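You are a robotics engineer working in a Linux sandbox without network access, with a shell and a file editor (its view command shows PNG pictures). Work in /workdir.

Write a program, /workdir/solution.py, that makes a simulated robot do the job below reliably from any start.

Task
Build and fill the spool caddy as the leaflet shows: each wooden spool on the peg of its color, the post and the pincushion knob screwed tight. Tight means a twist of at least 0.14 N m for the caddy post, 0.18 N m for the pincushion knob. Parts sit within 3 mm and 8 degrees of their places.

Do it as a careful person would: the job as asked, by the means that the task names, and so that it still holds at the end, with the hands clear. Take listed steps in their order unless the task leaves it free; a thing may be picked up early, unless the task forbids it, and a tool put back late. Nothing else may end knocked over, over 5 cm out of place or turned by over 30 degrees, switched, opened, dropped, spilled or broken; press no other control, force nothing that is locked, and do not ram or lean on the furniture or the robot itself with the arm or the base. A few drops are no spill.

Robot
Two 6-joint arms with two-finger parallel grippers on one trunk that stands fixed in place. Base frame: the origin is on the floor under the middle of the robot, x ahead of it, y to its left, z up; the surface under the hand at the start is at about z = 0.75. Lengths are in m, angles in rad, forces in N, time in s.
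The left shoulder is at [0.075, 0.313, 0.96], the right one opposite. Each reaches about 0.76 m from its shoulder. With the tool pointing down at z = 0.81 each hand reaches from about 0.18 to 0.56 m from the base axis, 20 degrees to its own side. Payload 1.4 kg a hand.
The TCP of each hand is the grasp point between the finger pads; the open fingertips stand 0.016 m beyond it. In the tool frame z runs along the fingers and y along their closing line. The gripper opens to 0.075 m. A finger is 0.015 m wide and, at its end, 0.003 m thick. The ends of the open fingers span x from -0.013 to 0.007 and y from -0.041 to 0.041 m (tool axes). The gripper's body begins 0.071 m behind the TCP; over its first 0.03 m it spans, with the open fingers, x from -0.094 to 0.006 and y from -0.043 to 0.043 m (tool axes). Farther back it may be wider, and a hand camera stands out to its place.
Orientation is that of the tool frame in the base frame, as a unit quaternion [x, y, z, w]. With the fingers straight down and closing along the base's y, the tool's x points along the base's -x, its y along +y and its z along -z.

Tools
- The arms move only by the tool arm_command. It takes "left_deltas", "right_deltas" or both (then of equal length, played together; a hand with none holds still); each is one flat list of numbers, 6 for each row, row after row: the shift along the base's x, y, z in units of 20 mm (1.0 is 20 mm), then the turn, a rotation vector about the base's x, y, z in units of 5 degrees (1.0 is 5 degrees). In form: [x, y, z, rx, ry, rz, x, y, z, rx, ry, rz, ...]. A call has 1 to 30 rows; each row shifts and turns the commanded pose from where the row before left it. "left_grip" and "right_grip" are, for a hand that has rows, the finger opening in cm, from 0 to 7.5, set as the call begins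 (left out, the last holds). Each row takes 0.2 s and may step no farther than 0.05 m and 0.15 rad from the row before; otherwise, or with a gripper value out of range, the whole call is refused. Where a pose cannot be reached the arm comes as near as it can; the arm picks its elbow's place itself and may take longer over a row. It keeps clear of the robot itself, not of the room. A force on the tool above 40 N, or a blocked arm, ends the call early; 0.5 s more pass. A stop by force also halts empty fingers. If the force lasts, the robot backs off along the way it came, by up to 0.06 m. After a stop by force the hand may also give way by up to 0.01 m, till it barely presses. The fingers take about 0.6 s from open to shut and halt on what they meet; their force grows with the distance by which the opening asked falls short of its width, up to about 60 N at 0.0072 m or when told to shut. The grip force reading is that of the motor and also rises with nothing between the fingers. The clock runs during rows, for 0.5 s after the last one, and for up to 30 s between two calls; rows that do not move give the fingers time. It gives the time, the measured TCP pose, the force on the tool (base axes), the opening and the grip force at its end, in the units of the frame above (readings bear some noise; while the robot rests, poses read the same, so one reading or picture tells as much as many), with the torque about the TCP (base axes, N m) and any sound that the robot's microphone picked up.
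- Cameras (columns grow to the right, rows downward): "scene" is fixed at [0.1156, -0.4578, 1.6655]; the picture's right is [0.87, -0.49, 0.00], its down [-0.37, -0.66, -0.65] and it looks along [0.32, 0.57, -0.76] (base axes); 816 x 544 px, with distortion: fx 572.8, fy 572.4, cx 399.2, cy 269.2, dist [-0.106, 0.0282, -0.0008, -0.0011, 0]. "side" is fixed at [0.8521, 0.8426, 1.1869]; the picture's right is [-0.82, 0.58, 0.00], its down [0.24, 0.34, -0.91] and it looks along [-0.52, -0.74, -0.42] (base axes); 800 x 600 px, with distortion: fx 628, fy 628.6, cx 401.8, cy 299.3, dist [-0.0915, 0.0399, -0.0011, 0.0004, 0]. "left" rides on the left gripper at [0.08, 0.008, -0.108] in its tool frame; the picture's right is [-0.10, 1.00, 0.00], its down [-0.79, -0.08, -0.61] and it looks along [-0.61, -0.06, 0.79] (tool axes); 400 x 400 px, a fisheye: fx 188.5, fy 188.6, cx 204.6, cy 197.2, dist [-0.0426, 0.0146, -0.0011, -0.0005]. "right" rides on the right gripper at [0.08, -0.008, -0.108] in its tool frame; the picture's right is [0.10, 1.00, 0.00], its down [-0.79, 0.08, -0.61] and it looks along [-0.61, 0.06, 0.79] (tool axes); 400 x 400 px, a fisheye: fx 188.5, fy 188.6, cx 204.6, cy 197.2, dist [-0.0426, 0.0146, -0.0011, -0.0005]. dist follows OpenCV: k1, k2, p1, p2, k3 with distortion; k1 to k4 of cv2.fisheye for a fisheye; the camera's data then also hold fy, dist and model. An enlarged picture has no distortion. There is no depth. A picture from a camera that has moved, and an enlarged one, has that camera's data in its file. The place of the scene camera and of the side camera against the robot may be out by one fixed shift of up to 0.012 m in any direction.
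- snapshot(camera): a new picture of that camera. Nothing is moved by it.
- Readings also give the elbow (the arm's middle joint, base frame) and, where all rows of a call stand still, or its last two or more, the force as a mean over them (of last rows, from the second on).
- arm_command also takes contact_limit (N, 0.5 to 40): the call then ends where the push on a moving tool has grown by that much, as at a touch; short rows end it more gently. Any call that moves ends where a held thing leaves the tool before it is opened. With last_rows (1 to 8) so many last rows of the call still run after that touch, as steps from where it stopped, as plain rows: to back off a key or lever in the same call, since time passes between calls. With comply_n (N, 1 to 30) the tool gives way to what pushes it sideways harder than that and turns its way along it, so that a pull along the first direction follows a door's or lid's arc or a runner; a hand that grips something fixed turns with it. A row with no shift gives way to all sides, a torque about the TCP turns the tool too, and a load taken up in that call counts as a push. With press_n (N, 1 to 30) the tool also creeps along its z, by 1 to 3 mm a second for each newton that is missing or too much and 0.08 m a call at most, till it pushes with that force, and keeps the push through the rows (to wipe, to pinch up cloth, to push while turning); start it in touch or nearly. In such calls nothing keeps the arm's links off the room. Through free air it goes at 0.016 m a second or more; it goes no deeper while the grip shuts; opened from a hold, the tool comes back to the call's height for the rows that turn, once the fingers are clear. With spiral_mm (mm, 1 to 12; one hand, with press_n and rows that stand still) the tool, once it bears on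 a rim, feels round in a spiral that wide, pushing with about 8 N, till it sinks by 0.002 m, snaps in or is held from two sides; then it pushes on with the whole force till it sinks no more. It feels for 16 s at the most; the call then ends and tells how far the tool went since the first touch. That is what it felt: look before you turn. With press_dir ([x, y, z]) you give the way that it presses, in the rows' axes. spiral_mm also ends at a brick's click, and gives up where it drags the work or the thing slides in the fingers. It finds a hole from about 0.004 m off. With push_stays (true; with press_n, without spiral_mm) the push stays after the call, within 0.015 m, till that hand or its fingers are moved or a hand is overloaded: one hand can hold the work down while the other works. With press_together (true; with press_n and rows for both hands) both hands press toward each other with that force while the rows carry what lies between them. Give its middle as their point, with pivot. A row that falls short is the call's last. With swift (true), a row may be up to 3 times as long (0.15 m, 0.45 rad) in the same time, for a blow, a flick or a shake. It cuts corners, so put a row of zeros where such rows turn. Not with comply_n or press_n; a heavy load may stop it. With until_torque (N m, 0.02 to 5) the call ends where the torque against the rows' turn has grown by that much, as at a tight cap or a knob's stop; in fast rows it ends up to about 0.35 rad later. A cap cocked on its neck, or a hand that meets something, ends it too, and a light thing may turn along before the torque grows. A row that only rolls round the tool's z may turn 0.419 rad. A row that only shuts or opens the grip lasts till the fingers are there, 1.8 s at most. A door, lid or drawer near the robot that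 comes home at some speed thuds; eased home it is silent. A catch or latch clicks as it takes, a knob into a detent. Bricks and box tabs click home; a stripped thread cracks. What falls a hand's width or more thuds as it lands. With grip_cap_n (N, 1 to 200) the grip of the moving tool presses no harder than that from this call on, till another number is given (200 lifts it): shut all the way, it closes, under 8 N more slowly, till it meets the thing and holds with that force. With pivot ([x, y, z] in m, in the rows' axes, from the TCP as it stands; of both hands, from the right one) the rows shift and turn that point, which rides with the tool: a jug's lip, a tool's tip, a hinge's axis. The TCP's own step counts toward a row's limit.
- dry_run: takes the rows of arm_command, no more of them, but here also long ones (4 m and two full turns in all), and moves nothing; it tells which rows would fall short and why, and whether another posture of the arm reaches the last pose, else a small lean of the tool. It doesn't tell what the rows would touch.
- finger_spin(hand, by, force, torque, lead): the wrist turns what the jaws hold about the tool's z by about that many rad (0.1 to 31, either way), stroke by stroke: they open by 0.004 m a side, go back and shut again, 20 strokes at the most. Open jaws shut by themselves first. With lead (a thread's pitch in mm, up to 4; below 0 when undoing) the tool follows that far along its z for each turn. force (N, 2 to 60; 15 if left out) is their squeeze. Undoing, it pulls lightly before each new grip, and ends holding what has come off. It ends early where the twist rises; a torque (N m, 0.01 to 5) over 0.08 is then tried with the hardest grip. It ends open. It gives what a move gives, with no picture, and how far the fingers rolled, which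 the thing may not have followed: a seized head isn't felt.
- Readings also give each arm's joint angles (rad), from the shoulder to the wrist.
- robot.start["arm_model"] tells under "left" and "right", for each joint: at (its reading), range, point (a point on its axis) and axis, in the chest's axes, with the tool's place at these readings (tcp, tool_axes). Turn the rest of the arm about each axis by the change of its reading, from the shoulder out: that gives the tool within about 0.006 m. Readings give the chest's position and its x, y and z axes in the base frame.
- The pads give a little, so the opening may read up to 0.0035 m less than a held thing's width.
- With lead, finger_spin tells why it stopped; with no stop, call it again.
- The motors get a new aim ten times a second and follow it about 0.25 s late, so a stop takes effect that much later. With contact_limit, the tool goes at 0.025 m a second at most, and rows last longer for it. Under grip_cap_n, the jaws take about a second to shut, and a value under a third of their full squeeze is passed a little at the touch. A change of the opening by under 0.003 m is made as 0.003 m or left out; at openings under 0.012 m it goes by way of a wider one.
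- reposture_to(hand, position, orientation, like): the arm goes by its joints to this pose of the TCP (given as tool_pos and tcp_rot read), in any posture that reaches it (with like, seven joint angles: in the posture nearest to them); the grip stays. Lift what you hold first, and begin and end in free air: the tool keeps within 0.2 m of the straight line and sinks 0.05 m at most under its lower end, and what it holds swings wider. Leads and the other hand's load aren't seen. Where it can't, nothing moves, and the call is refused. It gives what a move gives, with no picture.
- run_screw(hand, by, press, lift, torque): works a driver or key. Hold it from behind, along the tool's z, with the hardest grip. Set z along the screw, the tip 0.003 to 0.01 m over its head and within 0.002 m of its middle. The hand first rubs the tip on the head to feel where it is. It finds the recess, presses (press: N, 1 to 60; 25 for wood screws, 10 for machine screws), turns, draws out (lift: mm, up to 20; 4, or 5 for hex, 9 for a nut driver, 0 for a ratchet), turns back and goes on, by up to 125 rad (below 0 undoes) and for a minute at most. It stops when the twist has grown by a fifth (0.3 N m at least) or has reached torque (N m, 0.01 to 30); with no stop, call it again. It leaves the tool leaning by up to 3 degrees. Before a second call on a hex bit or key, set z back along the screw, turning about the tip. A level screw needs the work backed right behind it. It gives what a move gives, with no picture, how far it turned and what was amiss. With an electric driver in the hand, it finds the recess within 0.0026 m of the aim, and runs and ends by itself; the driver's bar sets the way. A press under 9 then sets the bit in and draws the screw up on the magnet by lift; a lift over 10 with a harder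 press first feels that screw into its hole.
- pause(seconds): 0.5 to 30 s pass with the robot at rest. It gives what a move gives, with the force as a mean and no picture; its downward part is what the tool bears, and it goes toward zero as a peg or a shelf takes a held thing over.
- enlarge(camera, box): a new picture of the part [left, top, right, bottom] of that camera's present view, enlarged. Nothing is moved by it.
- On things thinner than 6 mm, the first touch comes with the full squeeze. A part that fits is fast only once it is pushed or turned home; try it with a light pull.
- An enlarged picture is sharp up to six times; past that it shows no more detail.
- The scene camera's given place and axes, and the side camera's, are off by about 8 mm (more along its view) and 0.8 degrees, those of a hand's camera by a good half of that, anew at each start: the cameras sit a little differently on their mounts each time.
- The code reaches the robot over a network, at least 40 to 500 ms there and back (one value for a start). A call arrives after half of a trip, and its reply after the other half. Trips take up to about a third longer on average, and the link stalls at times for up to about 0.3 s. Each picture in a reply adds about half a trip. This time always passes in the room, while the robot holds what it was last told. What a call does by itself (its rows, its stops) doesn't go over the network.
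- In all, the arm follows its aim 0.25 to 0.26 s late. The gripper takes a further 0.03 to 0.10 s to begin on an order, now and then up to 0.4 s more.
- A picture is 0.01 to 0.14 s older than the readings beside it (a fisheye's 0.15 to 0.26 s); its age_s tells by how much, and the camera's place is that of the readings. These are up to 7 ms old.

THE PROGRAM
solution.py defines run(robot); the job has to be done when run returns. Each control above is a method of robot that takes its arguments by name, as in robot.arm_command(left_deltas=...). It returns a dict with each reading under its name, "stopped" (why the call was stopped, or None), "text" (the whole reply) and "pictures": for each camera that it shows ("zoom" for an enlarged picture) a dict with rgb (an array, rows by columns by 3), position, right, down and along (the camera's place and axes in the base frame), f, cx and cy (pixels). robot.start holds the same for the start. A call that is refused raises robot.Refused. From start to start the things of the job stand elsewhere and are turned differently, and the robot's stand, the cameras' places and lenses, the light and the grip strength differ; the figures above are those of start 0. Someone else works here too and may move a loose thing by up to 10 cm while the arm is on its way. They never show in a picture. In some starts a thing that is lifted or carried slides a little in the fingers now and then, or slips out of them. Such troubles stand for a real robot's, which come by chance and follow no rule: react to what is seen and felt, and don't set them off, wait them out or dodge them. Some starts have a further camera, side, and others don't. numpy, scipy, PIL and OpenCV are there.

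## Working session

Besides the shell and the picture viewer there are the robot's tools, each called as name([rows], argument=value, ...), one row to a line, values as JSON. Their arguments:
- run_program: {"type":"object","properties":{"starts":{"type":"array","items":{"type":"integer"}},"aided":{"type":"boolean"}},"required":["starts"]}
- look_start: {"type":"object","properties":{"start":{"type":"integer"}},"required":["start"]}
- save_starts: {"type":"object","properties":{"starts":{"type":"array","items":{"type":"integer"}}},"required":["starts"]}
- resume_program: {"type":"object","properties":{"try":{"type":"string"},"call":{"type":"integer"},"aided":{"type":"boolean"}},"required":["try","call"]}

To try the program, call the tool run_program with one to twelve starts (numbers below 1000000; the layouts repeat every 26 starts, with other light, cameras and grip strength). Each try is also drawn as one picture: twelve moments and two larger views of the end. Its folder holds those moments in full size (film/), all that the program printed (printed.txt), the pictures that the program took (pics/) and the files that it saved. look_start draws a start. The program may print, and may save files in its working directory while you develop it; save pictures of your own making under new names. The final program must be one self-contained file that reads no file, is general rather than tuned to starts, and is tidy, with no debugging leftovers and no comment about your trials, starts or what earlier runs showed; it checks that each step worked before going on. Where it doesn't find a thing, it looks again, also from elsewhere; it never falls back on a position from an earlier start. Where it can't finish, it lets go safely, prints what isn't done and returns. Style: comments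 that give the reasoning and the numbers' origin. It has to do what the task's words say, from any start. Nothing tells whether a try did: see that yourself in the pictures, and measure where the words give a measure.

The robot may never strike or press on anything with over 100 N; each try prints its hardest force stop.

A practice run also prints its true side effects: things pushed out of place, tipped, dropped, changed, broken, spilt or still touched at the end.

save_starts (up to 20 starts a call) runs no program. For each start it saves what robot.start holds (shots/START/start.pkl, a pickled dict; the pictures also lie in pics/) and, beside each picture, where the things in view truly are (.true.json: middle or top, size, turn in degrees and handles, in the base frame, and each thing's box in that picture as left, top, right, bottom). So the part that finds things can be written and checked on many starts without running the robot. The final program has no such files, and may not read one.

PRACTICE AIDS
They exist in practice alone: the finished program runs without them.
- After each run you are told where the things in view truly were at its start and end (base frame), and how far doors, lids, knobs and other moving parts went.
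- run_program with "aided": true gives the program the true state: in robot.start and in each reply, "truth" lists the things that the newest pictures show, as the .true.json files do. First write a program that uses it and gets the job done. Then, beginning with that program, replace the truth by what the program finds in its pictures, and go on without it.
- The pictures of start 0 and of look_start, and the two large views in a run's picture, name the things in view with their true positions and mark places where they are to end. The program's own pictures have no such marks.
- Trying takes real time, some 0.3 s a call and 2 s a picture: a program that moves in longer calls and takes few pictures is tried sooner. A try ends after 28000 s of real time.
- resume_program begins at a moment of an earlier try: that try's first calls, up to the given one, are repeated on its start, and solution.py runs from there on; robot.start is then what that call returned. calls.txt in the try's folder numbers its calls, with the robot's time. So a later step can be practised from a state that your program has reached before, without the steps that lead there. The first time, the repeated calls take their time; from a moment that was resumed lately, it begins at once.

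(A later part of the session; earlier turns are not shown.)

```bash
cd /workdir && cat src/35_finding.py src/40_arm.py
```

```text
# ---------------------------------------------------------------------------------------------
# Finding things in pictures without knowing where they are.
# ---------------------------------------------------------------------------------------------

SURE = 0.2      # a fit that has this much more support than its kind needs is beyond doubt
HAND_SHADE = 0.35       # the share of a part's edges that the hand's shadow can blot out
LEVEL = doubt((0.01, 0.01, 0.002), (0.005, 0.005, 0.05))      # what is known of a thing that stands on the table


def level_map(view, image, centre, count, cell, z):
    """A picture laid flat on the level z, count cells each way from centre: places, values, in sight."""
    steps = np.arange(-count, count + 1) * cell
    places = np.stack(np.meshgrid(centre[0] + steps, centre[1] + steps, [z], indexing='ij'), -1)[:, :, 0]
    pixels = view.project(places)
    shown = view.shows(pixels)
    return places, sample(image, pixels) * shown, shown


def ring_of_colours(view, near, radius, z):
    """The base's rough pose within radius of near, by the ring of colours on the level z, or None."""
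    cell, rim = 4 * MM, 17      # the ring's radius is 17 cells
    count, discs = int(radius / cell), {}
    for colour in PEG_COLOURS[:-1]:
        places, patch, _ = level_map(view, view.likeness(colour), near, count + rim, cell, z)
        # A disc is a round patch with none of its colour around it.
        discs[colour] = cv2.GaussianBlur(patch, (0, 0), 2.0) - cv2.GaussianBlur(patch, (0, 0), 6.0)
    most, T = 0.5, None
    for yaw in np.arange(0, 360, 6) * DEG:
        votes = 0
        for colour, disc in discs.items():
            i, j = rim + np.round(turn(2, yaw)[:2, :2] @ PEGS[colour] * MM / cell).astype(int)
            votes = votes + np.minimum(disc[i:i + 2 * count + 1, j:j + 2 * count + 1], 0.3)
        i, j = np.unravel_index(votes.argmax(), votes.shape)
        if votes[i, j] > most:
            most, T = votes[i, j], shift(*places[i + rim, j + rim, :2], TABLE) @ turn(2, yaw)
    return T


def find_base(view, near, radius):
    """The fit of the empty base within radius of near, or None. The camera's pose may be degrees off."""
    T = ring_of_colours(view, near, radius, TABLE + 0.02)
    if T is None:
        return None
    # The middles of the discs bring the tilt near enough for the edges to take over.
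    seen = []
    for colour in PEG_COLOURS[:-1]:
        peg = np.r_[PEGS[colour] * MM, 0.02]
        places, patch, _ = level_map(view, view.likeness(colour), carry(T, peg[None])[0], 12, 2 * MM, TABLE + 0.02)
        if (patch > 0.2).sum() > 100:       # half a disc
            seen.append((peg, view.project(places[patch > 0.2].mean(0))))
    if len(seen) >= 3:
        pegs, middles = map(np.array, zip(*seen))
        scatter = 1.5 * MM * view.scale(T[:3, 3])

        def misfit(step):
            return np.r_[(view.project(carry(nudged(T, step), pegs)) - middles).ravel() / scatter, step / np.repeat([0.02, 0.07], 3)]
        T = nudged(T, least_squares(misfit, np.zeros(6), loss='soft_l1', x_scale=0.01).x)
    fit = Fit([(view, BASE)], T, doubt(0.02, 0.1), reaches=(10, 8, 6, 4, 3, 2, 2))
    return fit if fit.support > 0.4 else None


def find_leaflet(views, base):
    """The pose of the leaflet's foot. It stands behind the base and is paler than what is around it."""
    yaw, behind, aside = grid(heading_of(base[:3, 3]) + np.arange(-90, 91, 3) * DEG, np.arange(0.08, 0.22, 0.01), np.arange(-0.12, 0.121, 0.01))
    poses = shift(*base[:3, 3]) @ turn(2, yaw) @ shift(behind, aside)
    points, tangents, _ = LEAFLET.edges(None, 0.03)
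    outward = np.cross(SHEET[:3, 2], tangents)
    paler, facing = 0, []
    for view in views:
        # Its back is no paler than the table, and edge on it shows nothing.
        facing.append(unit(carry(inverse(poses @ SHEET), view.eye[None])[:, 0])[:, 2] > 0.25)
        inside, outside = (view.project(carry(poses, points + side * 0.01 * outward)) for side in (-1, 1))
        pale = view.blurred(1.0).min(2)
        rise = np.clip(sample(pale, inside) - sample(pale, outside), -30, 30) * view.shows(inside) * view.shows(outside)
        paler = paler + rise.mean(1) * facing[-1]
    fits = []
    while len(fits) < 25 and paler.max() > 0:
        guess = poses[paler.argmax()]
        sights = [(view, LEAFLET) for view, front in zip(views, facing) if front[paler.argmax()]]
        fits.append(Fit(sights, guess, LEVEL, reaches=(8, 6, 4, 3, 2)))
        paler[length(carry(poses, points) - carry(guess, points)).mean(1) < 0.03] = 0
    fit = max(fits, key=lambda fit: fit.support ** 2 * fit.seen, default=None)
    return on_table(fit.T) if fit and fit.support > 0.55 else None


def find_boards(views, base):
    """The boards around the base, as (pose, half side): squares of their wood's colour."""
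    cell, count = 4 * MM, 140
    maps = [level_map(view, view.likeness('board'), base[:3, 3], count, cell, TABLE + BOARD_HEIGHT) for view in views]
    places, wood = maps[0][0], np.float32(sum(m[1] for m in maps) / np.maximum(sum(m[2] for m in maps), 1))
    halves, yaws = grid(BOARD_HALVES, np.arange(0, 90, 3) * DEG)
    offsets = np.stack(np.mgrid[-40:41, -40:41], -1) * cell
    squares = [np.abs(offsets @ turn(2, yaw)[:2, :2]).max(2) / half for half, yaw in zip(halves, yaws)]
    fill = np.array([cv2.filter2D(wood, -1, (s < 1) / (s < 1).sum() - (abs(s - 1.1) < 0.1) / (abs(s - 1.1) < 0.1).sum()) for s in squares])
    fill[:, (places[..., 0] < 0.25) | (np.abs(places[..., 1]) > 0.62)] = 0      # beyond the table, wood is furniture
    boards = []
    while fill.max() > 0.2:
        k, i, j = np.unravel_index(fill.argmax(), fill.shape)
        guess = shift(*places[i, j, :2], TABLE) @ turn(2, yaws[k])
        fits = [(Fit([(view, Outline(SQUARE * half + BOARD_HEIGHT * UP)) for view in views], guess, LEVEL, reaches=(8, 5, 3, 2)), half)
                for half in BOARD_HALVES]
        fit, half = max(fits, key=lambda trial: trial[0].support)
        boards.append((on_table(fit.T), half))
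        fill[:, length(places - places[i, j]) < 1.8 * half] = 0
    return boards


def sightings(view, kind, centre, radius):
    """Where within radius of centre a part of this kind may be: patches of its colour, as (clearness, place)."""
    likeness = view.likeness(kind.colour)
    if kind.colour == 'white':
        # The table is of the same tint, but darker.
        pale = view.rgb.min(2)
        around = cv2.medianBlur(pale, 2 * min(int(0.04 * view.scale(centre)), 60) + 1)
        likeness = likeness * np.float32(np.clip((pale / (around + 1.0) - 1.08) / 0.12, 0, 1))
    cell = 1.5 * MM
    places, likeness, _ = level_map(view, likeness, centre, int(radius / cell), cell, centre[2] + 0.018)
    size = 0.6 * kind.shape.radius / cell
    patches = cv2.GaussianBlur(likeness, (0, 0), size) - 0.7 * cv2.GaussianBlur(likeness, (0, 0), 2.5 * size)
    found = []
    while len(found) < 3 and patches.max() > 0.05:
        found.append((patches.max(), places.reshape(-1, 3)[patches.argmax()]))
        patches[length(places - found[-1][1]) < 2 * kind.shape.span] = 0
    return found


def coloured(view, shape, T, finishes, others=()):
    """Whether these finishes show where the shape at T should have them."""
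    spots = colour_spots(view, shape, T, others)
    likeness = np.hstack([[]] + [sample(view.likeness(finish), spots[finish]) for finish in finishes if finish in spots])
    return len(likeness) > 5 and likeness.mean() > 0.3


def refit(view, kind, T, radius, others=(), shade=0.0):
    """The fit of a part that is known to within radius, or None. shade is the share of its edges that may be too dark."""
    T, _ = slide(view, kind.shape, T, radius, others)
    fit = Fit([(view, kind.shape)], T, doubt(0.006, 0.1), others)
    # Seen side on, all rims of a spool's end fall on one line, and any straight edge would pass for them.
    edged = fit.seen > 15 and fit.support > (1 - shade) * kind.support and (shade or fit.weakest > 0.5 * kind.support)
    return fit if edged and coloured(view, kind.shape, fit.T, [kind.colour], others) else None


def best_fit(*fits):
    return max(filter(None, fits), key=lambda fit: fit.support, default=None)


def recognise(view, kind, near, radius, others=()):
    """The fit of a part that stands, lies or leans with its middle within radius of near, or None."""
    shape = kind.shape

    def tried(middle, heading, tilt, radius):
        T, agreement = slide(view, shape, shape.placed(middle, heading, tilt), radius, others, stride=4)
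        return agreement, shape.middle(T), heading, tilt

    def best(trials):
        return max(trials, key=lambda trial: trial[0])

    # Headings are so fine that a part's ends are at most 4 mm from where they are tried.
    step = min(8 * MM / shape.span, 30 * DEG)
    headings = np.arange(0, np.pi / 2, step) if kind is TIER_KIND else [0.0]
    fit = refit(view, kind, shape.placed(*best(tried(near, heading, 0, radius) for heading in headings)[1:]), 2 * MM, others)
    if fit and fit.support > kind.support + SURE or kind is TIER_KIND:
        return fit
    fits = [fit]
    for tilt in (30, 60, 90) if kind.either_end else (90,) if kind is POST_KIND else (45, 85, 125):
        # Opposite leanings look much alike, so both halves of the compass are followed up.
        for half in (0, np.pi):
            trial = best(tried(near, half + heading, tilt * DEG, radius) for heading in np.arange(0, np.pi, step))
            for size in step * np.array([0.5, 0.4, 0.2]):
                trial = best(tried(trial[1], trial[2] + i * size, trial[3] + j * size, 3 * MM) for i, j in zip(*grid((0, -1, 1), (0, -1, 1))))
            fits.append(refit(view, kind, shape.placed(*trial[1:]), 2 * MM, others))
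    return best_fit(*fits)


def refit_held(view, kind, T, tool, others=()):
    """The fit of a held part, or None. It may have slid in the fingers, or swung about the line between them."""
    fits = [refit(view, kind, T, 5 * MM, others, HAND_SHADE)]
    if not fits[0] or fits[0].support < kind.support + 0.15:
        swung = tool @ PAD @ turn(1, np.arange(-90, 91, 7.5) * DEG) @ inverse(tool @ PAD) @ T
        T, _ = max((slide(view, kind.shape, T, 0.012, others, stride=3) for T in swung), key=lambda trial: trial[1])
        fits.append(refit(view, kind, T, 2 * MM, others, HAND_SHADE))
    return best_fit(*fits)


def register(view, shape, T, radius, others=()):
    """Corrects the view's pose so that it shows the shape at T. Gives that correction, or None if it is not there."""
    before = view.T
    view.T = T @ inverse(slide(view, shape, T, radius, others)[0]) @ view.T
    fit = Fit([(view, shape)], T, doubt(0.005, (0.012, 0.012, 0.03)), others)
    view.T = T @ inverse(fit.T) @ view.T
    return view.T @ inverse(before) if fit.support > 0.35 and fit.seen > 50 else None

# ---------------------------------------------------------------------------------------------
# The arms. Lengths are those of robot.start["arm_model"]. Joints are counted alike for both
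# arms: yaw, three pitches, wrist yaw and roll, all zero with the upper arm upright and the
# forearm and fingers pointing ahead.
# ---------------------------------------------------------------------------------------------

SHOULDER_OUT, UPPER_ARM, FOREARM, WRIST_LINK = 0.02, 0.264, (0.245, 0.06), 0.0741
WRIST_TO_TOOL = shift(x=0.1662, z=-0.044) @ turn(1, np.pi / 2)
# The arm's ranges less a margin. The elbow stays 18 degrees short of straight: near full
# stretch the robot's own solver hunts, and the hand wanders by centimetres.
JOINT_LOW = np.array([-1.9, -1.45, -1.02, -1.47, -1.35, -1.98])
JOINT_HIGH = np.array([1.9, 1.98, 1.35, 1.47, 1.35, 1.98])
# Friction and play make a joint stop short, by an amount that repeats only if it always arrives
# slowly and from the same side. So exact moves begin at this offset from their goal: about 13 mm
# above it, with the sideways shifts of shoulder and wrist cancelling.
LEAD_IN = np.array([0.012, -0.028, -0.012, 0.032, -0.03, 0.024])
# Commands less readings at rest (rad): a joint droops by DROOP for each N m of load, and friction stops it
# short by FRICTION, and by DRAG more for each N m. Eased along, it goes in jerks of JERK.
DROOP, FRICTION = np.array([0, 0.3, 0.95, 1, 9, 0]) * 1e-3, np.array([6.5, 8.4, 5, 10.3, 11.4, 11.5]) * 1e-3
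DRAG, JERK = np.array([0, 1.46, 2, 7.8, 11, 0]) * 1e-3, np.array([3, 5, 6, 13, 7, 10]) * 1e-3

# The motors act as springs (N m/rad); with these figures the force read is the force asked, to 2 N.
STIFFNESS = np.array([80.0, 80.0, 80.0, 10.0, 10.0, 10.0])
# How far the links usually give for each N m, and half the play of each gear (rad).
USUAL_SAG, PLAY = np.array([0, 0.75, 1.4, 5.5, 7.0, 0]) * 1e-3, np.array([3.0, 1.3, 0.4, 0.7, 1.9, 1.0]) * 1e-3
PAD = shift(z=0.010)        # the middle of what the pads bear on, in the tool frame
WIDEST = 0.075


def finger_balls(opening):
    """The fingers as balls (x, y, z, radius) in the tool frame that follow their outline, in clusters of eight."""
    z, across, outer = grid([16, 12, 7, 2, -4, -12, -21, -32, -44, -57, -69], np.linspace(0, 1, 4), [0, 1])
    flare = np.interp(z, [-57, -20.9, 12.15, 16], [-93, -34.7, -8.9, 3])
    thickness = np.interp(z, [-57, -40.9, -12.4, 14.1, 16], [24, 19.4, 7.8, 3, 2])
    fingers = both_fingers(np.c_[6 + across * (flare - 6), outer * thickness, z] * MM, opening)
    return np.c_[np.vstack(fingers), np.tile(np.clip(0.06 * (2 - z), 0, 4), 2) * MM]


def hand_balls(opening):
    """The whole hand. Its body is as the task gives it; the camera is a 20 mm cube on a stalk, to one side or the other."""
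    z, around = grid([-95, -135], np.arange(8) * np.pi / 4)
    body = np.c_[-44 + 28 * np.cos(around), 28 * np.sin(around), z, 24 + 0 * z]
    y, corner = grid([-12, 0, 12], np.arange(4) * np.pi / 2 - 7 * DEG)
    camera = np.c_[82.4 + 7 * np.cos(corner), y, -111.2 + 7 * np.sin(corner), 6.5 + 0 * y]
    stalk, wrist = np.linspace((68, 0, -124, 10), (30, 0, -136, 10), 4), np.linspace((-44, 0, -166, 45), (-44, 0, -240, 45), 8)
    return np.r_[finger_balls(opening), np.r_[body, camera, stalk, wrist] * MM]


def links(q, mount):
    """Frames of the six joints, then the tool's pose."""
    q = np.moveaxis(q, -1, 0)
    steps = (turn(2, q[0]), shift(x=SHOULDER_OUT) @ turn(1, q[1]), shift(z=UPPER_ARM) @ turn(1, q[2]),
             shift(x=FOREARM[0], z=FOREARM[1]) @ turn(1, q[3]), shift(x=WRIST_LINK) @ turn(2, q[4]),
             turn(0, q[5]), WRIST_TO_TOOL)
    frames = [pose(position=mount)]
    for step in steps:
        frames.append(frames[-1] @ step)
    return frames[1:]


def joints_for(T, mount):
    """Joints that put the tool at T with the elbow up; a straight elbow where T is out of reach."""
    wrist = T @ inverse(WRIST_TO_TOOL)
    x, y, z = np.moveaxis(wrist[..., :3, 3] - mount, -1, 0)
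    yaw = np.arctan2(y, x)
    wrist = turn(2, -yaw) @ wrist
    side, pitch = np.arcsin(np.clip(wrist[..., 1, 0], -1, 1)), np.arctan2(-wrist[..., 2, 0], wrist[..., 0, 0])
    wrist = turn(2, -side) @ turn(1, -pitch) @ wrist
    x, z = np.hypot(x, y) - SHOULDER_OUT - WRIST_LINK * np.cos(pitch), z + WRIST_LINK * np.sin(pitch)
    span, forearm = np.hypot(x, z), np.hypot(*FOREARM)
    shoulder = np.arctan2(x, z) - np.arccos(np.clip((span ** 2 + UPPER_ARM ** 2 - forearm ** 2) / (2 * span * UPPER_ARM), -1, 1))
    both = np.arctan2(FOREARM[1], FOREARM[0]) - np.arctan2(z - UPPER_ARM * np.cos(shoulder), x - UPPER_ARM * np.sin(shoulder))
    return np.stack([yaw, shoulder, both - shoulder, wrap(pitch - both), side,
                     np.arctan2(wrist[..., 2, 1], wrist[..., 1, 1])], -1)


def gravity_load(q):
    """Torque of the arm's weight on each joint (N m), from rough masses; only its trend matters."""
    frames = links(q, np.zeros(3))
    places = [frame[..., :3, 3] for frame in frames]
    lumps = [(1.47, (places[1] + places[2]) / 2), (0.98, (places[2] + places[3]) / 2), (0.47, (places[3] + places[4]) / 2),
             (0.4, places[4]), (0.7, carry(frames[6], np.array([[-0.03, 0, -0.09]]))[..., 0, :])]
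    load = np.zeros(np.shape(q))
    for joint, axis in ((1, 1), (2, 1), (3, 1), (4, 2), (5, 0)):
        moment = sum(mass * np.cross(place - places[joint], -9.81 * UP) for mass, place in lumps[joint - 1:])
        load[..., joint] = (moment * frames[joint][..., :3, axis]).sum(-1)
    return load


def lead(q, way):
    """How far a command has to be ahead of the joints q to move them this way (1 or -1), or to leave them at ease (0)."""
    load = gravity_load(q)
    return way * (FRICTION + DRAG * np.abs(load)) - DROOP * load


def camera_pose(picture):
    axes = np.array([picture['right'], picture['down'], picture['along']], float).T
    return pose(Rotation.from_matrix(axes).as_matrix(), picture['position'])


class Arm:
    """One arm: what its motors read, how its links truly stand, and what it was last told.

    A joint truly stands at reading + offset + sag * load - PLAY * way, where way, from -1 to 1, tells
    which flank of the gear bears. The whole arm stands a little askew. Calibration finds these figures.
    """

    def __init__(self, name, start):
        self.name, self.side = name, 1 if name == 'left' else -1
        self.mount = np.array([0.06, 0.3 * self.side, 0.96])
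        self.offset, self.sag, self.askew = np.zeros(6), USUAL_SAG, np.eye(4)
        self.way = np.ones(6)
        self.note(start)
        self.told, self.goal = self.read(self.q), self.q
        self.camera_read = inverse(self.told) @ camera_pose(start['pictures'][name])
        self.camera = self.camera_read      # its true place on the hand, once that is measured
        self.grip = self.opening
        # At home the hand is drawn back and high, out of the other's way, and its camera overlooks the table.
        home = pose(position=self.mount) @ turn(2, 0.45 * self.side) @ shift(0.24, 0, 0.08)
        self.home = joints_for(home @ tool_facing(-0.9 * self.side, 28 * DEG), self.mount)

    def note(self, reply):
        rotation = Rotation.from_quat(reply[self.name + '_tcp_rot']).as_matrix()
        self.q = joints_for(pose(rotation, reply[self.name + '_tool_pos']), self.mount)
        self.opening, self.force, self.moment = (np.array(reply[self.name + key]) for key in ('_opening', '_force', '_moment'))

    def read(self, q):
        return links(q, self.mount)[-1]

    def bent(self, q):
        return q + self.offset + self.sag * gravity_load(q)

    def true(self, q):
        return self.askew @ self.read(self.bent(q))

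    @property
    def now(self):
        """The reading with the play taken out: what goals are given in."""
        return self.q - PLAY * self.way

    @property
    def tool(self):
        return self.true(self.now)

    @property
    def holding(self):
        """Whether something keeps the fingers from where they were told to go."""
        return self.opening > self.grip + 0.0025

    def solve(self, T):
        q = joints_for(inverse(self.askew) @ T, self.mount) - self.offset
        return q - self.sag * gravity_load(q)

    def margin(self, q):
        """How far (rad) the tightest joint is inside its range."""
        return np.minimum(q - JOINT_LOW, JOINT_HIGH - q).min(-1)

    def motion(self, q, point):
        """How a point that rides with the tool shifts and turns for each joint (6 joints x 6)."""
        rider = inverse(self.true(q)) @ pose(position=point)
        return between(self.true(q) @ rider, self.true(q + 1e-4 * np.eye(6)) @ rider) / 1e-4

    def slant(self, point):
        """The way that a riding point takes when the shoulder alone lifts it, for each metre of height."""
        way = self.motion(self.now, point)[1, :3]
        return way / way[2]

    def share(self, point, step, exact):
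        """Changes of the joints that come nearest to this step of a riding point, each part as exact as given."""
        effect = self.motion(self.now, point).T / exact[:, None]
        return np.linalg.solve(effect.T @ effect + np.eye(6) / 0.04 ** 2, effect.T @ (step / exact))

    def pushing(self, q, point, force):
        """The joints q, overdrawn so that the springs push with this force at a riding point."""
        return q + self.motion(q, point)[:, :3] @ force / STIFFNESS

    def hulls(self):
        """Convex pieces that hold the arm as it stands, fingers first."""
        frames = self.askew @ np.array(links(self.bent(self.now), self.mount))
        root = np.array([(7, 27, -59), (7, 20, -71), (7, 0, -71), (-96, 0, -71), (-96, 0, -57), (-96, 20, -57)]) * MM
        pieces = [carry(frames[6], finger) for finger in both_fingers(np.r_[FINGER, root], self.opening)]
        around = np.arange(16) * np.pi / 4
        body = np.c_[-0.044 + 0.052 * np.cos(around), 0.052 * np.sin(around), np.repeat([-0.071, -0.19], 8)]
        camera = np.r_[ball(self.camera[:3, 3], 0.025), ball(-0.11 * UP, 0.015)]
        joints = [ball(frame[:3, 3], 0.065) for frame in frames[[0, 2, 3, 4]]]
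        return pieces + [np.r_[a, b] for a, b in zip(joints, joints[1:])] + [carry(frames[6], body), carry(frames[6], camera)]

    def line(self, T, speed=0.08, start=None):
        """Goals, one a row (0.2 s), that take the tool straight to T."""
        begin = self.true(self.goal) if start is None else start
        step = between(begin, T)
        count = int(max(length(step[:3]) / speed, length(step[3:]) / (5 * speed)) / 0.2) + 1
        return self.solve(nudged(begin, np.arange(1, count + 1)[:, None] / count * step))

    def sweep(self, q, start=None):
        """Goals that take the joints evenly to q, at the pace that a row allows."""
        begin = self.goal if start is None else start
        tools = self.read(np.linspace(begin, q, 21))
        steps = between(tools[:-1], tools[1:])
        count = int(20 * max(length(steps[:, :3]).max() / 0.036, length(steps[:, 3:]).max() / 0.115)) + 1
        return np.linspace(begin, q, count + 1)[1:]

    def led(self, goals):
        """Joint commands for these goals: each joint is led by its friction and play."""
        path = np.vstack([self.goal, goals])
        commands, self.way = [], np.where(self.way < 0, -1.0, 1.0)
        for i, q in enumerate(goals):
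            # A joint is turned round only for a motion that is worth it.
            ahead = path[i + 1:i + 6] - path[i]
            back = ((q - path[i]) * self.way < 0) & ((ahead * self.way).min(0) < -0.001)
            self.way = np.where(back, -self.way, self.way)
            commands.append(q + self.way * PLAY + lead(q, self.way))
        self.goal = goals[-1]
        return commands

    def rows(self, commands):
        """The rows of arm_command that lead through these joint commands, from the last one on."""
        rows = []
        for T in self.read(np.array(commands)):
            step = between(self.told, T)
            count = int(max(length(step[:3]) / 0.049, length(step[3:]) / 0.147)) + 1
            # The robot rounds each row to four places; unless that is allowed for, its command drifts off ours.
            rows += [np.round(step / count, 4)] * count
            self.told = nudged(self.told, count * rows[-1])
        return np.array(rows) / np.repeat([0.02, 5 * DEG], 3)

    def trim(self, miss, rates):
        """The change of up to three joints that takes most off a miss; rates tell what each joint does to it."""
        best = miss @ miss, np.zeros(6)
        for joints in combinations_with_replacement((0, 2, 3, 4, 5), 3):
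            free = np.isin(np.arange(6), joints)
            change = -np.linalg.pinv(rates.T * free) @ miss
            change = free * np.sign(change) * np.maximum(np.abs(change), 0.7 * JERK)
            # Jerks scatter the outcome, and so does the play of a joint that is turned round.
            left = np.r_[miss + change @ rates, free * (0.3 * JERK + 0.5 * PLAY * (change * self.way < 0)) * length(rates)]
            best = min(best, (left @ left, change), key=lambda option: option[0])
        return best[1]
```

```bash
cd /workdir && cat src/45_calibration.py src/50_rig.py src/55_world.py
```

```text
def place_camera(arm, views):
    """Finds the camera's true place on the hand from (view, outline) of the fingers at several openings."""
    guess, _ = slide(*views[-1], np.eye(4), 0.014)
    fit = Fit(views, guess, doubt(0.005, 0.007), reaches=(14, 10, 8, 6, 4, 3, 2, 2))
    if fit.support < 0.4:
        raise Trouble(f'the {arm.name} fingers are not to be made out')
    arm.camera = inverse(fit.T) @ arm.camera_read


def calibrate(arms, sightings, base):
    """Sets the arms' errors such that all sightings of the base agree, and gives its pose.

    For each arm, a sighting holds its joints, the base's pose from the camera, and a weight.
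    """
    sightings = [[np.array(column) for column in zip(*own)] for own in sightings]
    cameras = [arm.camera for arm in arms]
    # Likely sizes of the unknowns, in mm and mrad.
    size = 1e-3 * np.r_[25, 25, 2, 20, np.tile(np.r_[     # the base: x, y, z, yaw; then for each arm:
        12, 15, 12, 50, 40, 60,             # offsets
        0, 0.4, 0.7, 1.5, 4, 1,             # sag, for each N m
        0.3, 0.3, 0.3, 5, 5, 5,             # the camera's place, beyond what the fingers showed
        8, 4, 4, 5, 8, 0], 2)]              # the arm's stand, which leans back by about 20 mrad

    def adopt(x):
        x = x * size
        for arm, own, camera in zip(arms, x[4:].reshape(2, 4, 6), cameras):
            arm.offset, arm.sag = own[0], USUAL_SAG + own[1]
            arm.camera = inverse(nudged(np.eye(4), own[2])) @ camera
            arm.askew = nudged(pose(position=arm.mount) @ turn(1, -0.02), own[3]) @ pose(position=-arm.mount)
        return shift(*(base[:3, 3] + x[:3])) @ turn(2, yaw_of(base) + x[3])

    def misfit(x):
        T = adopt(x)
        errors = [(weight @ between(arm.true(q) @ arm.camera @ seen, T)[..., None]).ravel()
                  for arm, (q, seen, weight) in zip(arms, sightings)]
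        return np.concatenate(errors + [x])

    rough = least_squares(misfit, np.zeros(len(size))).x
    return adopt(least_squares(misfit, rough, loss='soft_l1', f_scale=2.0).x)


# ---------------------------------------------------------------------------------------------
# The robot as a whole: moving and taking pictures.
# ---------------------------------------------------------------------------------------------

def raw_pixels(lens, slopes):
    """Where rays with these slopes (x/z, y/z) fall in a camera's own, distorted picture."""
    r = np.maximum(length(slopes), 1e-9)[:, None]
    k = lens.get('dist', np.zeros(2))
    angle = np.arctan(r) if lens.get('model') == 'fisheye' else np.minimum(r, 1.2)
    return slopes / r * angle * (1 + k[0] * angle ** 2 + k[1] * angle ** 4) * lens['f'] + [lens['cx'], lens['cy']]


class Rig:
    def __init__(self, robot):
        self.robot = robot
        self.arms = [Arm(name, robot.start) for name in ('left', 'right')]
        self.lenses = robot.start['pictures']
        self.fixed = {name: camera_pose(lens) for name, lens in self.lenses.items() if name in ('scene', 'side')}
        self.cameras = [name for name in ('scene', 'left', 'right', 'side') if name in self.lenses]

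    def call(self, tool, **arguments):
        try:
            reply = getattr(self.robot, tool)(**arguments)
        except self.robot.Refused as refusal:
            raise Trouble(f'{tool} was refused: {refusal}') from refusal
        for arm in self.arms:
            arm.note(reply)
        return reply

    def send(self, arm, commands, grip=None):
        rows = arm.rows(commands)
        if grip is not None:
            arm.grip = float(np.clip(grip, 0, WIDEST))
        for part in np.array_split(rows, (len(rows) + 29) // 30):
            order = {arm.name + '_deltas': part.ravel().tolist()}
            if grip is not None:
                order[arm.name + '_grip'], grip = 100 * arm.grip, None
            reply = self.call('arm_command', **order)
            if reply['stopped'] or 'out of reach' in reply['text']:
                self.regain(arm)
                if reply['stopped'] or np.abs(rows).max() > 0.05:       # an arm that was only to stay put is still in its place
                    raise Trouble(f"the {arm.name} arm was stopped: {reply['stopped'] or 'it cannot go on that way'}")

    def move(self, arm, goals=None, grip=None, settle=2):
        """Runs the arm through these goals and rests for settle rows; grip is the opening (m) from the start on."""
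        commands = arm.led(np.array([arm.goal] if goals is None else goals))
        self.send(arm, commands + commands[-1:] * settle, grip)

    def jog(self, arm, change, rows=1):
        """Moves only the joints that are to change. All are left at ease, so that friction holds them."""
        way = np.sign(change)
        goal = arm.q + change + (way - arm.way) * np.abs(way) * PLAY
        pushes = np.linspace(goal - change, goal, rows + 1)[1:] + lead(goal, way)
        self.fumble(arm, [*pushes, pushes[-1], pushes[-1], goal + lead(goal, 0)])

    def wiggle(self, arm, point, force):
        """Presses straight down at a riding point, while a side push of a third of that goes once round.

        A bore that friction holds on its peg's chamfer, or jams lower down, slides home under this.
        """
        around = heading_of(arm.mount - point) + np.arange(8) // 2 * np.pi / 2
        pushes = force * np.r_[[-UP], 0.37 * np.c_[np.cos(around), np.sin(around), 0 * around] - UP, [-UP, -UP]]
        sinking = lead(arm.q, np.array([0, 1, 1, 0.5, 0, 0]))
        self.fumble(arm, [arm.pushing(arm.q, point, push) + sinking for push in pushes])
        self.jog(arm, np.zeros(6))

    def fumble(self, arm, commands):
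        """Sends commands that move the joints so little that only the readings tell how the gears then bear."""
        before = arm.q
        self.send(arm, commands)
        arm.way = np.clip(arm.way + (arm.q - before) / PLAY, -1, 1)
        arm.goal = arm.now

    def regain(self, arm):
        """Rows count from the last command, which is in doubt after a stop; so give a known one, within the joints' ranges."""
        arm.goal, arm.told = arm.now, arm.read(arm.q)
        # An elbow that is too straight is bent with shoulder and wrist going along, so that the hand keeps its height.
        q = arm.q + max(JOINT_LOW[2] - arm.q[2], 0) * np.array([0, -0.5, 1, -0.5, 0, 0])
        for lift in 0.005, 0.03:
            with suppress(Trouble):
                T = shift(z=lift) @ arm.read(np.clip(q, JOINT_LOW, JOINT_HIGH))
                self.call('reposture_to', hand=arm.name, position=T[:3, 3].tolist(), orientation=Rotation.from_matrix(T[:3, :3]).as_quat().tolist())
                arm.goal, arm.told = arm.now, T
                return

    def arrive(self, arm, q, before=(), grip=None):
        """Goes through the goals in before and comes to rest at q, by the lead-in."""
        via = q + LEAD_IN
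        self.move(arm, [*before, *arm.sweep(via, before[-1] if len(before) else None), via, *np.linspace(via, q, 4)[1:]], grip)

    def cameras_from(self, arm):
        """All cameras, this arm's first."""
        return sorted(self.cameras, key=lambda name: name != arm.name)

    def camera(self, name):
        return self.fixed[name] if name in self.fixed else next(arm.tool @ arm.camera for arm in self.arms if arm.name == name)

    def enlarge(self, name, T, points):
        """An enlarged picture that holds these points, from the camera now at T."""
        local = carry(inverse(T), points)
        slopes = np.clip(local[:, :2] / np.maximum(local[:, 2:], 0.02), -1.3, 1.3)
        (x0, y0), (x1, y1) = slopes.min(0), slopes.max(0)
        corners = raw_pixels(self.lenses[name], np.array([(x0, y0), (x0, y1), (x1, y0), (x1, y1)]))
        size = np.array(self.lenses[name]['rgb'].shape[1::-1])
        low = np.clip([corners[:2, 0].max(), corners[::2, 1].max()], 0, size)
        high = np.clip([corners[2:, 0].min(), corners[1::2, 1].min()], 0, size)
        half = np.maximum(high - low, size / 5.5) / 2       # past six times a picture only gets blurred
        middle = np.clip((low + high) / 2, half, size - half)
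        box = [int(round(edge)) for edge in np.r_[middle - half, middle + half]]
        return self.robot.enlarge(camera=name, box=box)['pictures']['zoom']

    def look(self, name, points):
        """An enlarged view of these points."""
        picture = self.enlarge(name, self.camera(name), points)
        for arm in self.arms:
            if arm.name == name:
                # The picture's pose is a finer and later reading of the joints than the last reply.
                arm.q = joints_for(camera_pose(picture) @ inverse(arm.camera_read), arm.mount)
        return self.masked(name, picture, points.mean(0))

    def masked(self, name, picture, point):
        """A view from the camera as it now stands, with the arms masked where they are in front of point."""
        view = View(picture, self.camera(name))
        for arm in self.arms:
            for piece in arm.hulls()[:2] if arm.name == name else arm.hulls():
                depths = (piece - view.eye) @ view.T[:3, 2]
                if arm.name == name:
                    view.cover(piece, 3)
                elif depths.min() > 0.02 and length(piece - view.eye).min() < length(point - view.eye):
                    view.cover(piece, int(2 * MM * view.scale(point)) + 1)
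        return view


# ---------------------------------------------------------------------------------------------
# What is known about the table and the things on it.
# ---------------------------------------------------------------------------------------------

@dataclass(eq=False)
class Seat:
    """Where a part belongs on its host: the pose there, and how far up the peg reaches from that."""
    host: 'Thing'
    T: np.ndarray
    peg: float
    leeway: float = 0.0     # how far outward of it whole moves aim, so as not to brush what stands inward

    @property
    def pose(self):
        return self.host.T @ self.T

    @property
    def aside(self):
        return self.leeway * unit((self.pose - self.host.T)[:3, 3] * [1, 1, 0])


@dataclass(eq=False)
class Thing:
    kind: Kind
    seats: list = ()            # the seats that it may take
    T: np.ndarray = None        # None while it is not known where it is
    seat: Seat = None           # the seat that it has taken
    thread: float = 0.0         # how high a threaded part rests until it is screwed down
    press: float = 0.0          # the push (N) under which it is tightened
    tight: bool = False

    @property
    def middle(self):
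        return self.kind.shape.middle(self.T)

    @property
    def done(self):
        return self.seat is not None and (self.tight or not self.thread)


def distances(points, solid):
    """Signed distances to a cylinder (pose, (radius, half height)) or a box (pose, three half sides)."""
    T, half = solid
    local = np.abs((points - T[:3, 3]) @ T[:3, :3])
    if len(half) == 2:
        local = np.stack([np.hypot(local[..., 0], local[..., 1]), local[..., 2]], -1)
    return length(np.maximum(local - half, 0)) + np.minimum((local - half).max(-1), 0)


def gaps(poses, balls, solids, within):
    """For each pose of a body made of balls, its gap to each solid; within for those that are farther."""
    clusters = balls.reshape(-1, 8, 4)
    middles = clusters[..., :3].mean(1)
    reach = (length(clusters[..., :3] - middles[:, None]) + clusters[..., 3]).max(1)
    middles = carry(poses, middles)
    found = np.full((len(poses), len(solids)), within)
    for k, solid in enumerate(solids):
        i, j = np.nonzero(distances(middles, solid) - reach < within)
        if len(i):
            np.minimum.at(found[:, k], i, (distances(carry(poses[i], clusters[j, :, :3]), solid) - clusters[j, :, 3]).min(1))
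    return found


def solids_of(kind, T):
    return [(T @ shift(x, y, (low + high) / 2), (r, (high - low) / 2)) for x, y, r, low, high in np.array(kind.bulk) * MM]


def balls_of(kind, T):
    """A part as rings of balls, in the frame that T is given in."""
    bulk = np.array(kind.bulk) * MM
    piece, level, around = grid(np.arange(len(bulk)), [0, 0.5, 1], np.arange(8) * np.pi / 4)
    x, y, r, low, high = bulk[piece].T
    return np.c_[carry(T, np.c_[x + 0.9 * r * np.cos(around), y + 0.9 * r * np.sin(around), low + level * (high - low)]), 0.1 * r]


class World:
    def __init__(self):
        self.base = base = Thing(BASE_KIND)
        # The base slips on the table at about 0.2 N m, and 0.055 N m later for each newton on it. Turned
        # until it slips under these pushes, either thread gets about 0.35 N m, twice what is asked.
        self.post = Thing(POST_KIND, [Seat(base, shift(z=0.02), 0.0138)], thread=0.003, press=3.0)
        self.tier = tier = Thing(TIER_KIND, [Seat(base, shift(z=0.0997), 0.0299)])
        self.knob = Thing(KNOB_KIND, [Seat(tier, shift(z=0.0177), 0.0122)], thread=0.006, press=2.0)
        spools = [Thing(SPOOL_KINDS[colour], [Seat(base, shift(*PEGS[colour] * MM, 0.0201), 0.0293)])
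                  for colour in ('green', 'yellow', 'orange', 'red', 'white', 'purple', 'blue')]
        # A bobbin on its pin is 6 mm from the knob, and a whole move may stray by as much.
        pins = [Seat(tier, shift(*pin * MM, 0.0068), 0.014, leeway=0.005) for pin in PINS]
        # In the order of the leaflet's steps.
        self.parts = [self.post, *spools, tier, self.knob, *[Thing(BOBBIN_KIND, pins[:3]) for _ in range(3)], Thing(THIMBLE_KIND, pins[3:])]
        self.boards, self.leaflet = [], None

    def things(self, *without):
        return [thing for thing in (self.base, *self.parts) if thing.T is not None and thing not in without]

    def shapes(self, *without):
        return [(thing.kind.shape, thing.T) for thing in self.things(*without)]

    def missing(self, kind):
        """A part of this kind whose place is not known, or None."""
        return next((part for part in self.parts if part.kind is kind and part.T is None), None)

    def loose(self, near, radius):
        """The parts not yet seated that are within radius of near, nearest first."""
        parts = sorted((part for part in self.parts if part.T is not None and not part.seat), key=lambda part: length(part.middle - near))
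        return [part for part in parts if length(part.middle - near) < radius]

    def caddy(self):
        """The shape of the caddy as far as it is built."""
        parts = self.riding(self.base)
        return Shape(*[body for part in parts for body in part.kind.shape.moved(*(inverse(self.base.T) @ part.T)[:3, 3] / MM)])

    def free_seats(self, part):
        return [seat for seat in part.seats if not any(other.seat is seat for other in self.parts)]

    def ready_for(self, part):
        """Whether what the part rests on is in place."""
        below = self.post if part is self.tier else part.seats[0].host
        return below is self.base or below.done

    def riding(self, host):
        """The host and all that is seated on it."""
        return [host] + [rider for part in self.parts if part.seat and part.seat.host is host for rider in self.riding(part)]

    def follow(self, host, T):
        """Takes in that the base or the tier is now at T; the tier turns on its own, but shifts with the base."""
        move, spin = pose(position=(T - host.T)[:3, 3] * [1, 1, 0]), about(host.T[:3, 3], turn(2, yaw_of(T) - yaw_of(host.T)))
        for thing in self.riding(self.base):
            thing.T = move @ (spin if thing in self.riding(host) else np.eye(4)) @ thing.T

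    def ground(self, points):
        """Height of the table, board or base under these points."""
        heights = np.full(points.shape[:-1], TABLE)
        for board, half in self.boards:
            heights[np.abs((points - board[:3, 3]) @ board[:3, :2]).max(-1) < half] = TABLE + BOARD_HEIGHT
        heights[length((points - self.base.T[:3, 3])[..., :2]) < 0.084] = TABLE + 0.02
        return heights

    def solids(self, *without):
        """All that a hand has to miss. Tops count 1 mm low, since a fingertip may graze them."""
        solids = [(shift(z=TABLE - 0.501), (2.0, 2.0, 0.5)),
                  (shift(z=TABLE), (0.15, 0.5, 0.24)),      # the beam that the arms stand on
                  (shift(y=1.2), (2.0, 0.5, 2.0)), (shift(y=-1.2), (2.0, 0.5, 2.0))]        # furniture beside the table
        solids += [(shift(0.06, y, TABLE), (0.15, 0.105)) for y in (-0.3, 0.3)]        # the robot keeps its hands this far from its shoulders
        for board, half in self.boards:
            solids.append((board, (half, half, BOARD_HEIGHT - MM)))
            # The pins are too small to be told from afar, so all four sides are taken to have them.
            solids += [(board @ turn(2, side * np.pi / 2) @ pin, (0.003, 0.006)) for side in range(4) for pin in BOARD_PINS if half > 0.1]
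        if self.leaflet is not None:
            solids.append((self.leaflet @ SHEET @ shift(z=-0.01), SHEET_HALF + [0.002, 0.002, 0.011]))
            solids.append((self.leaflet @ SHEET @ shift(z=-0.1), (0.15, 0.16, 0.1)))        # its props
        return solids + [solid for thing in self.things(*without) for solid in solids_of(thing.kind, thing.T)]

    def settled(self, kind, T, eye):
        """A part's measured pose, put right by what is known: it stands straight and on the ground."""
        shape, axis = kind.shape, T[:3, 2] * (-1 if kind.either_end and T[2, 2] < 0 else 1)
        tilt, middle = np.arccos(np.clip(axis[2], -1, 1)), shape.middle(T)
        T = shape.placed(middle, yaw_of(T)) if tilt < 7 * DEG else shape.placed(middle, heading_of(axis), tilt)
        rims, (distance, height) = carry(T, shape.rims), (length(eye - middle), (eye - middle)[2])
        # One picture tells the distance to about 1 % from close by and 4 % from a metre off, and a camera's
        # height is known to 1.5 mm. Each gives way in its measure.
        unsure = (0.006 + 0.03 * distance) * height
        share = unsure ** 2 / (unsure ** 2 + (1.5 * MM) ** 2)
        for ground in self.ground(rims), self.ground(middle):
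            above = (rims[:, 2] - ground).min()
            if abs(above) < 3 * MM + 0.04 * height:
                along = lowered(pose(position=middle), eye, above)[:3, 3] - middle
                return pose(position=share * along - (1 - share) * above * UP) @ T
        return T
```

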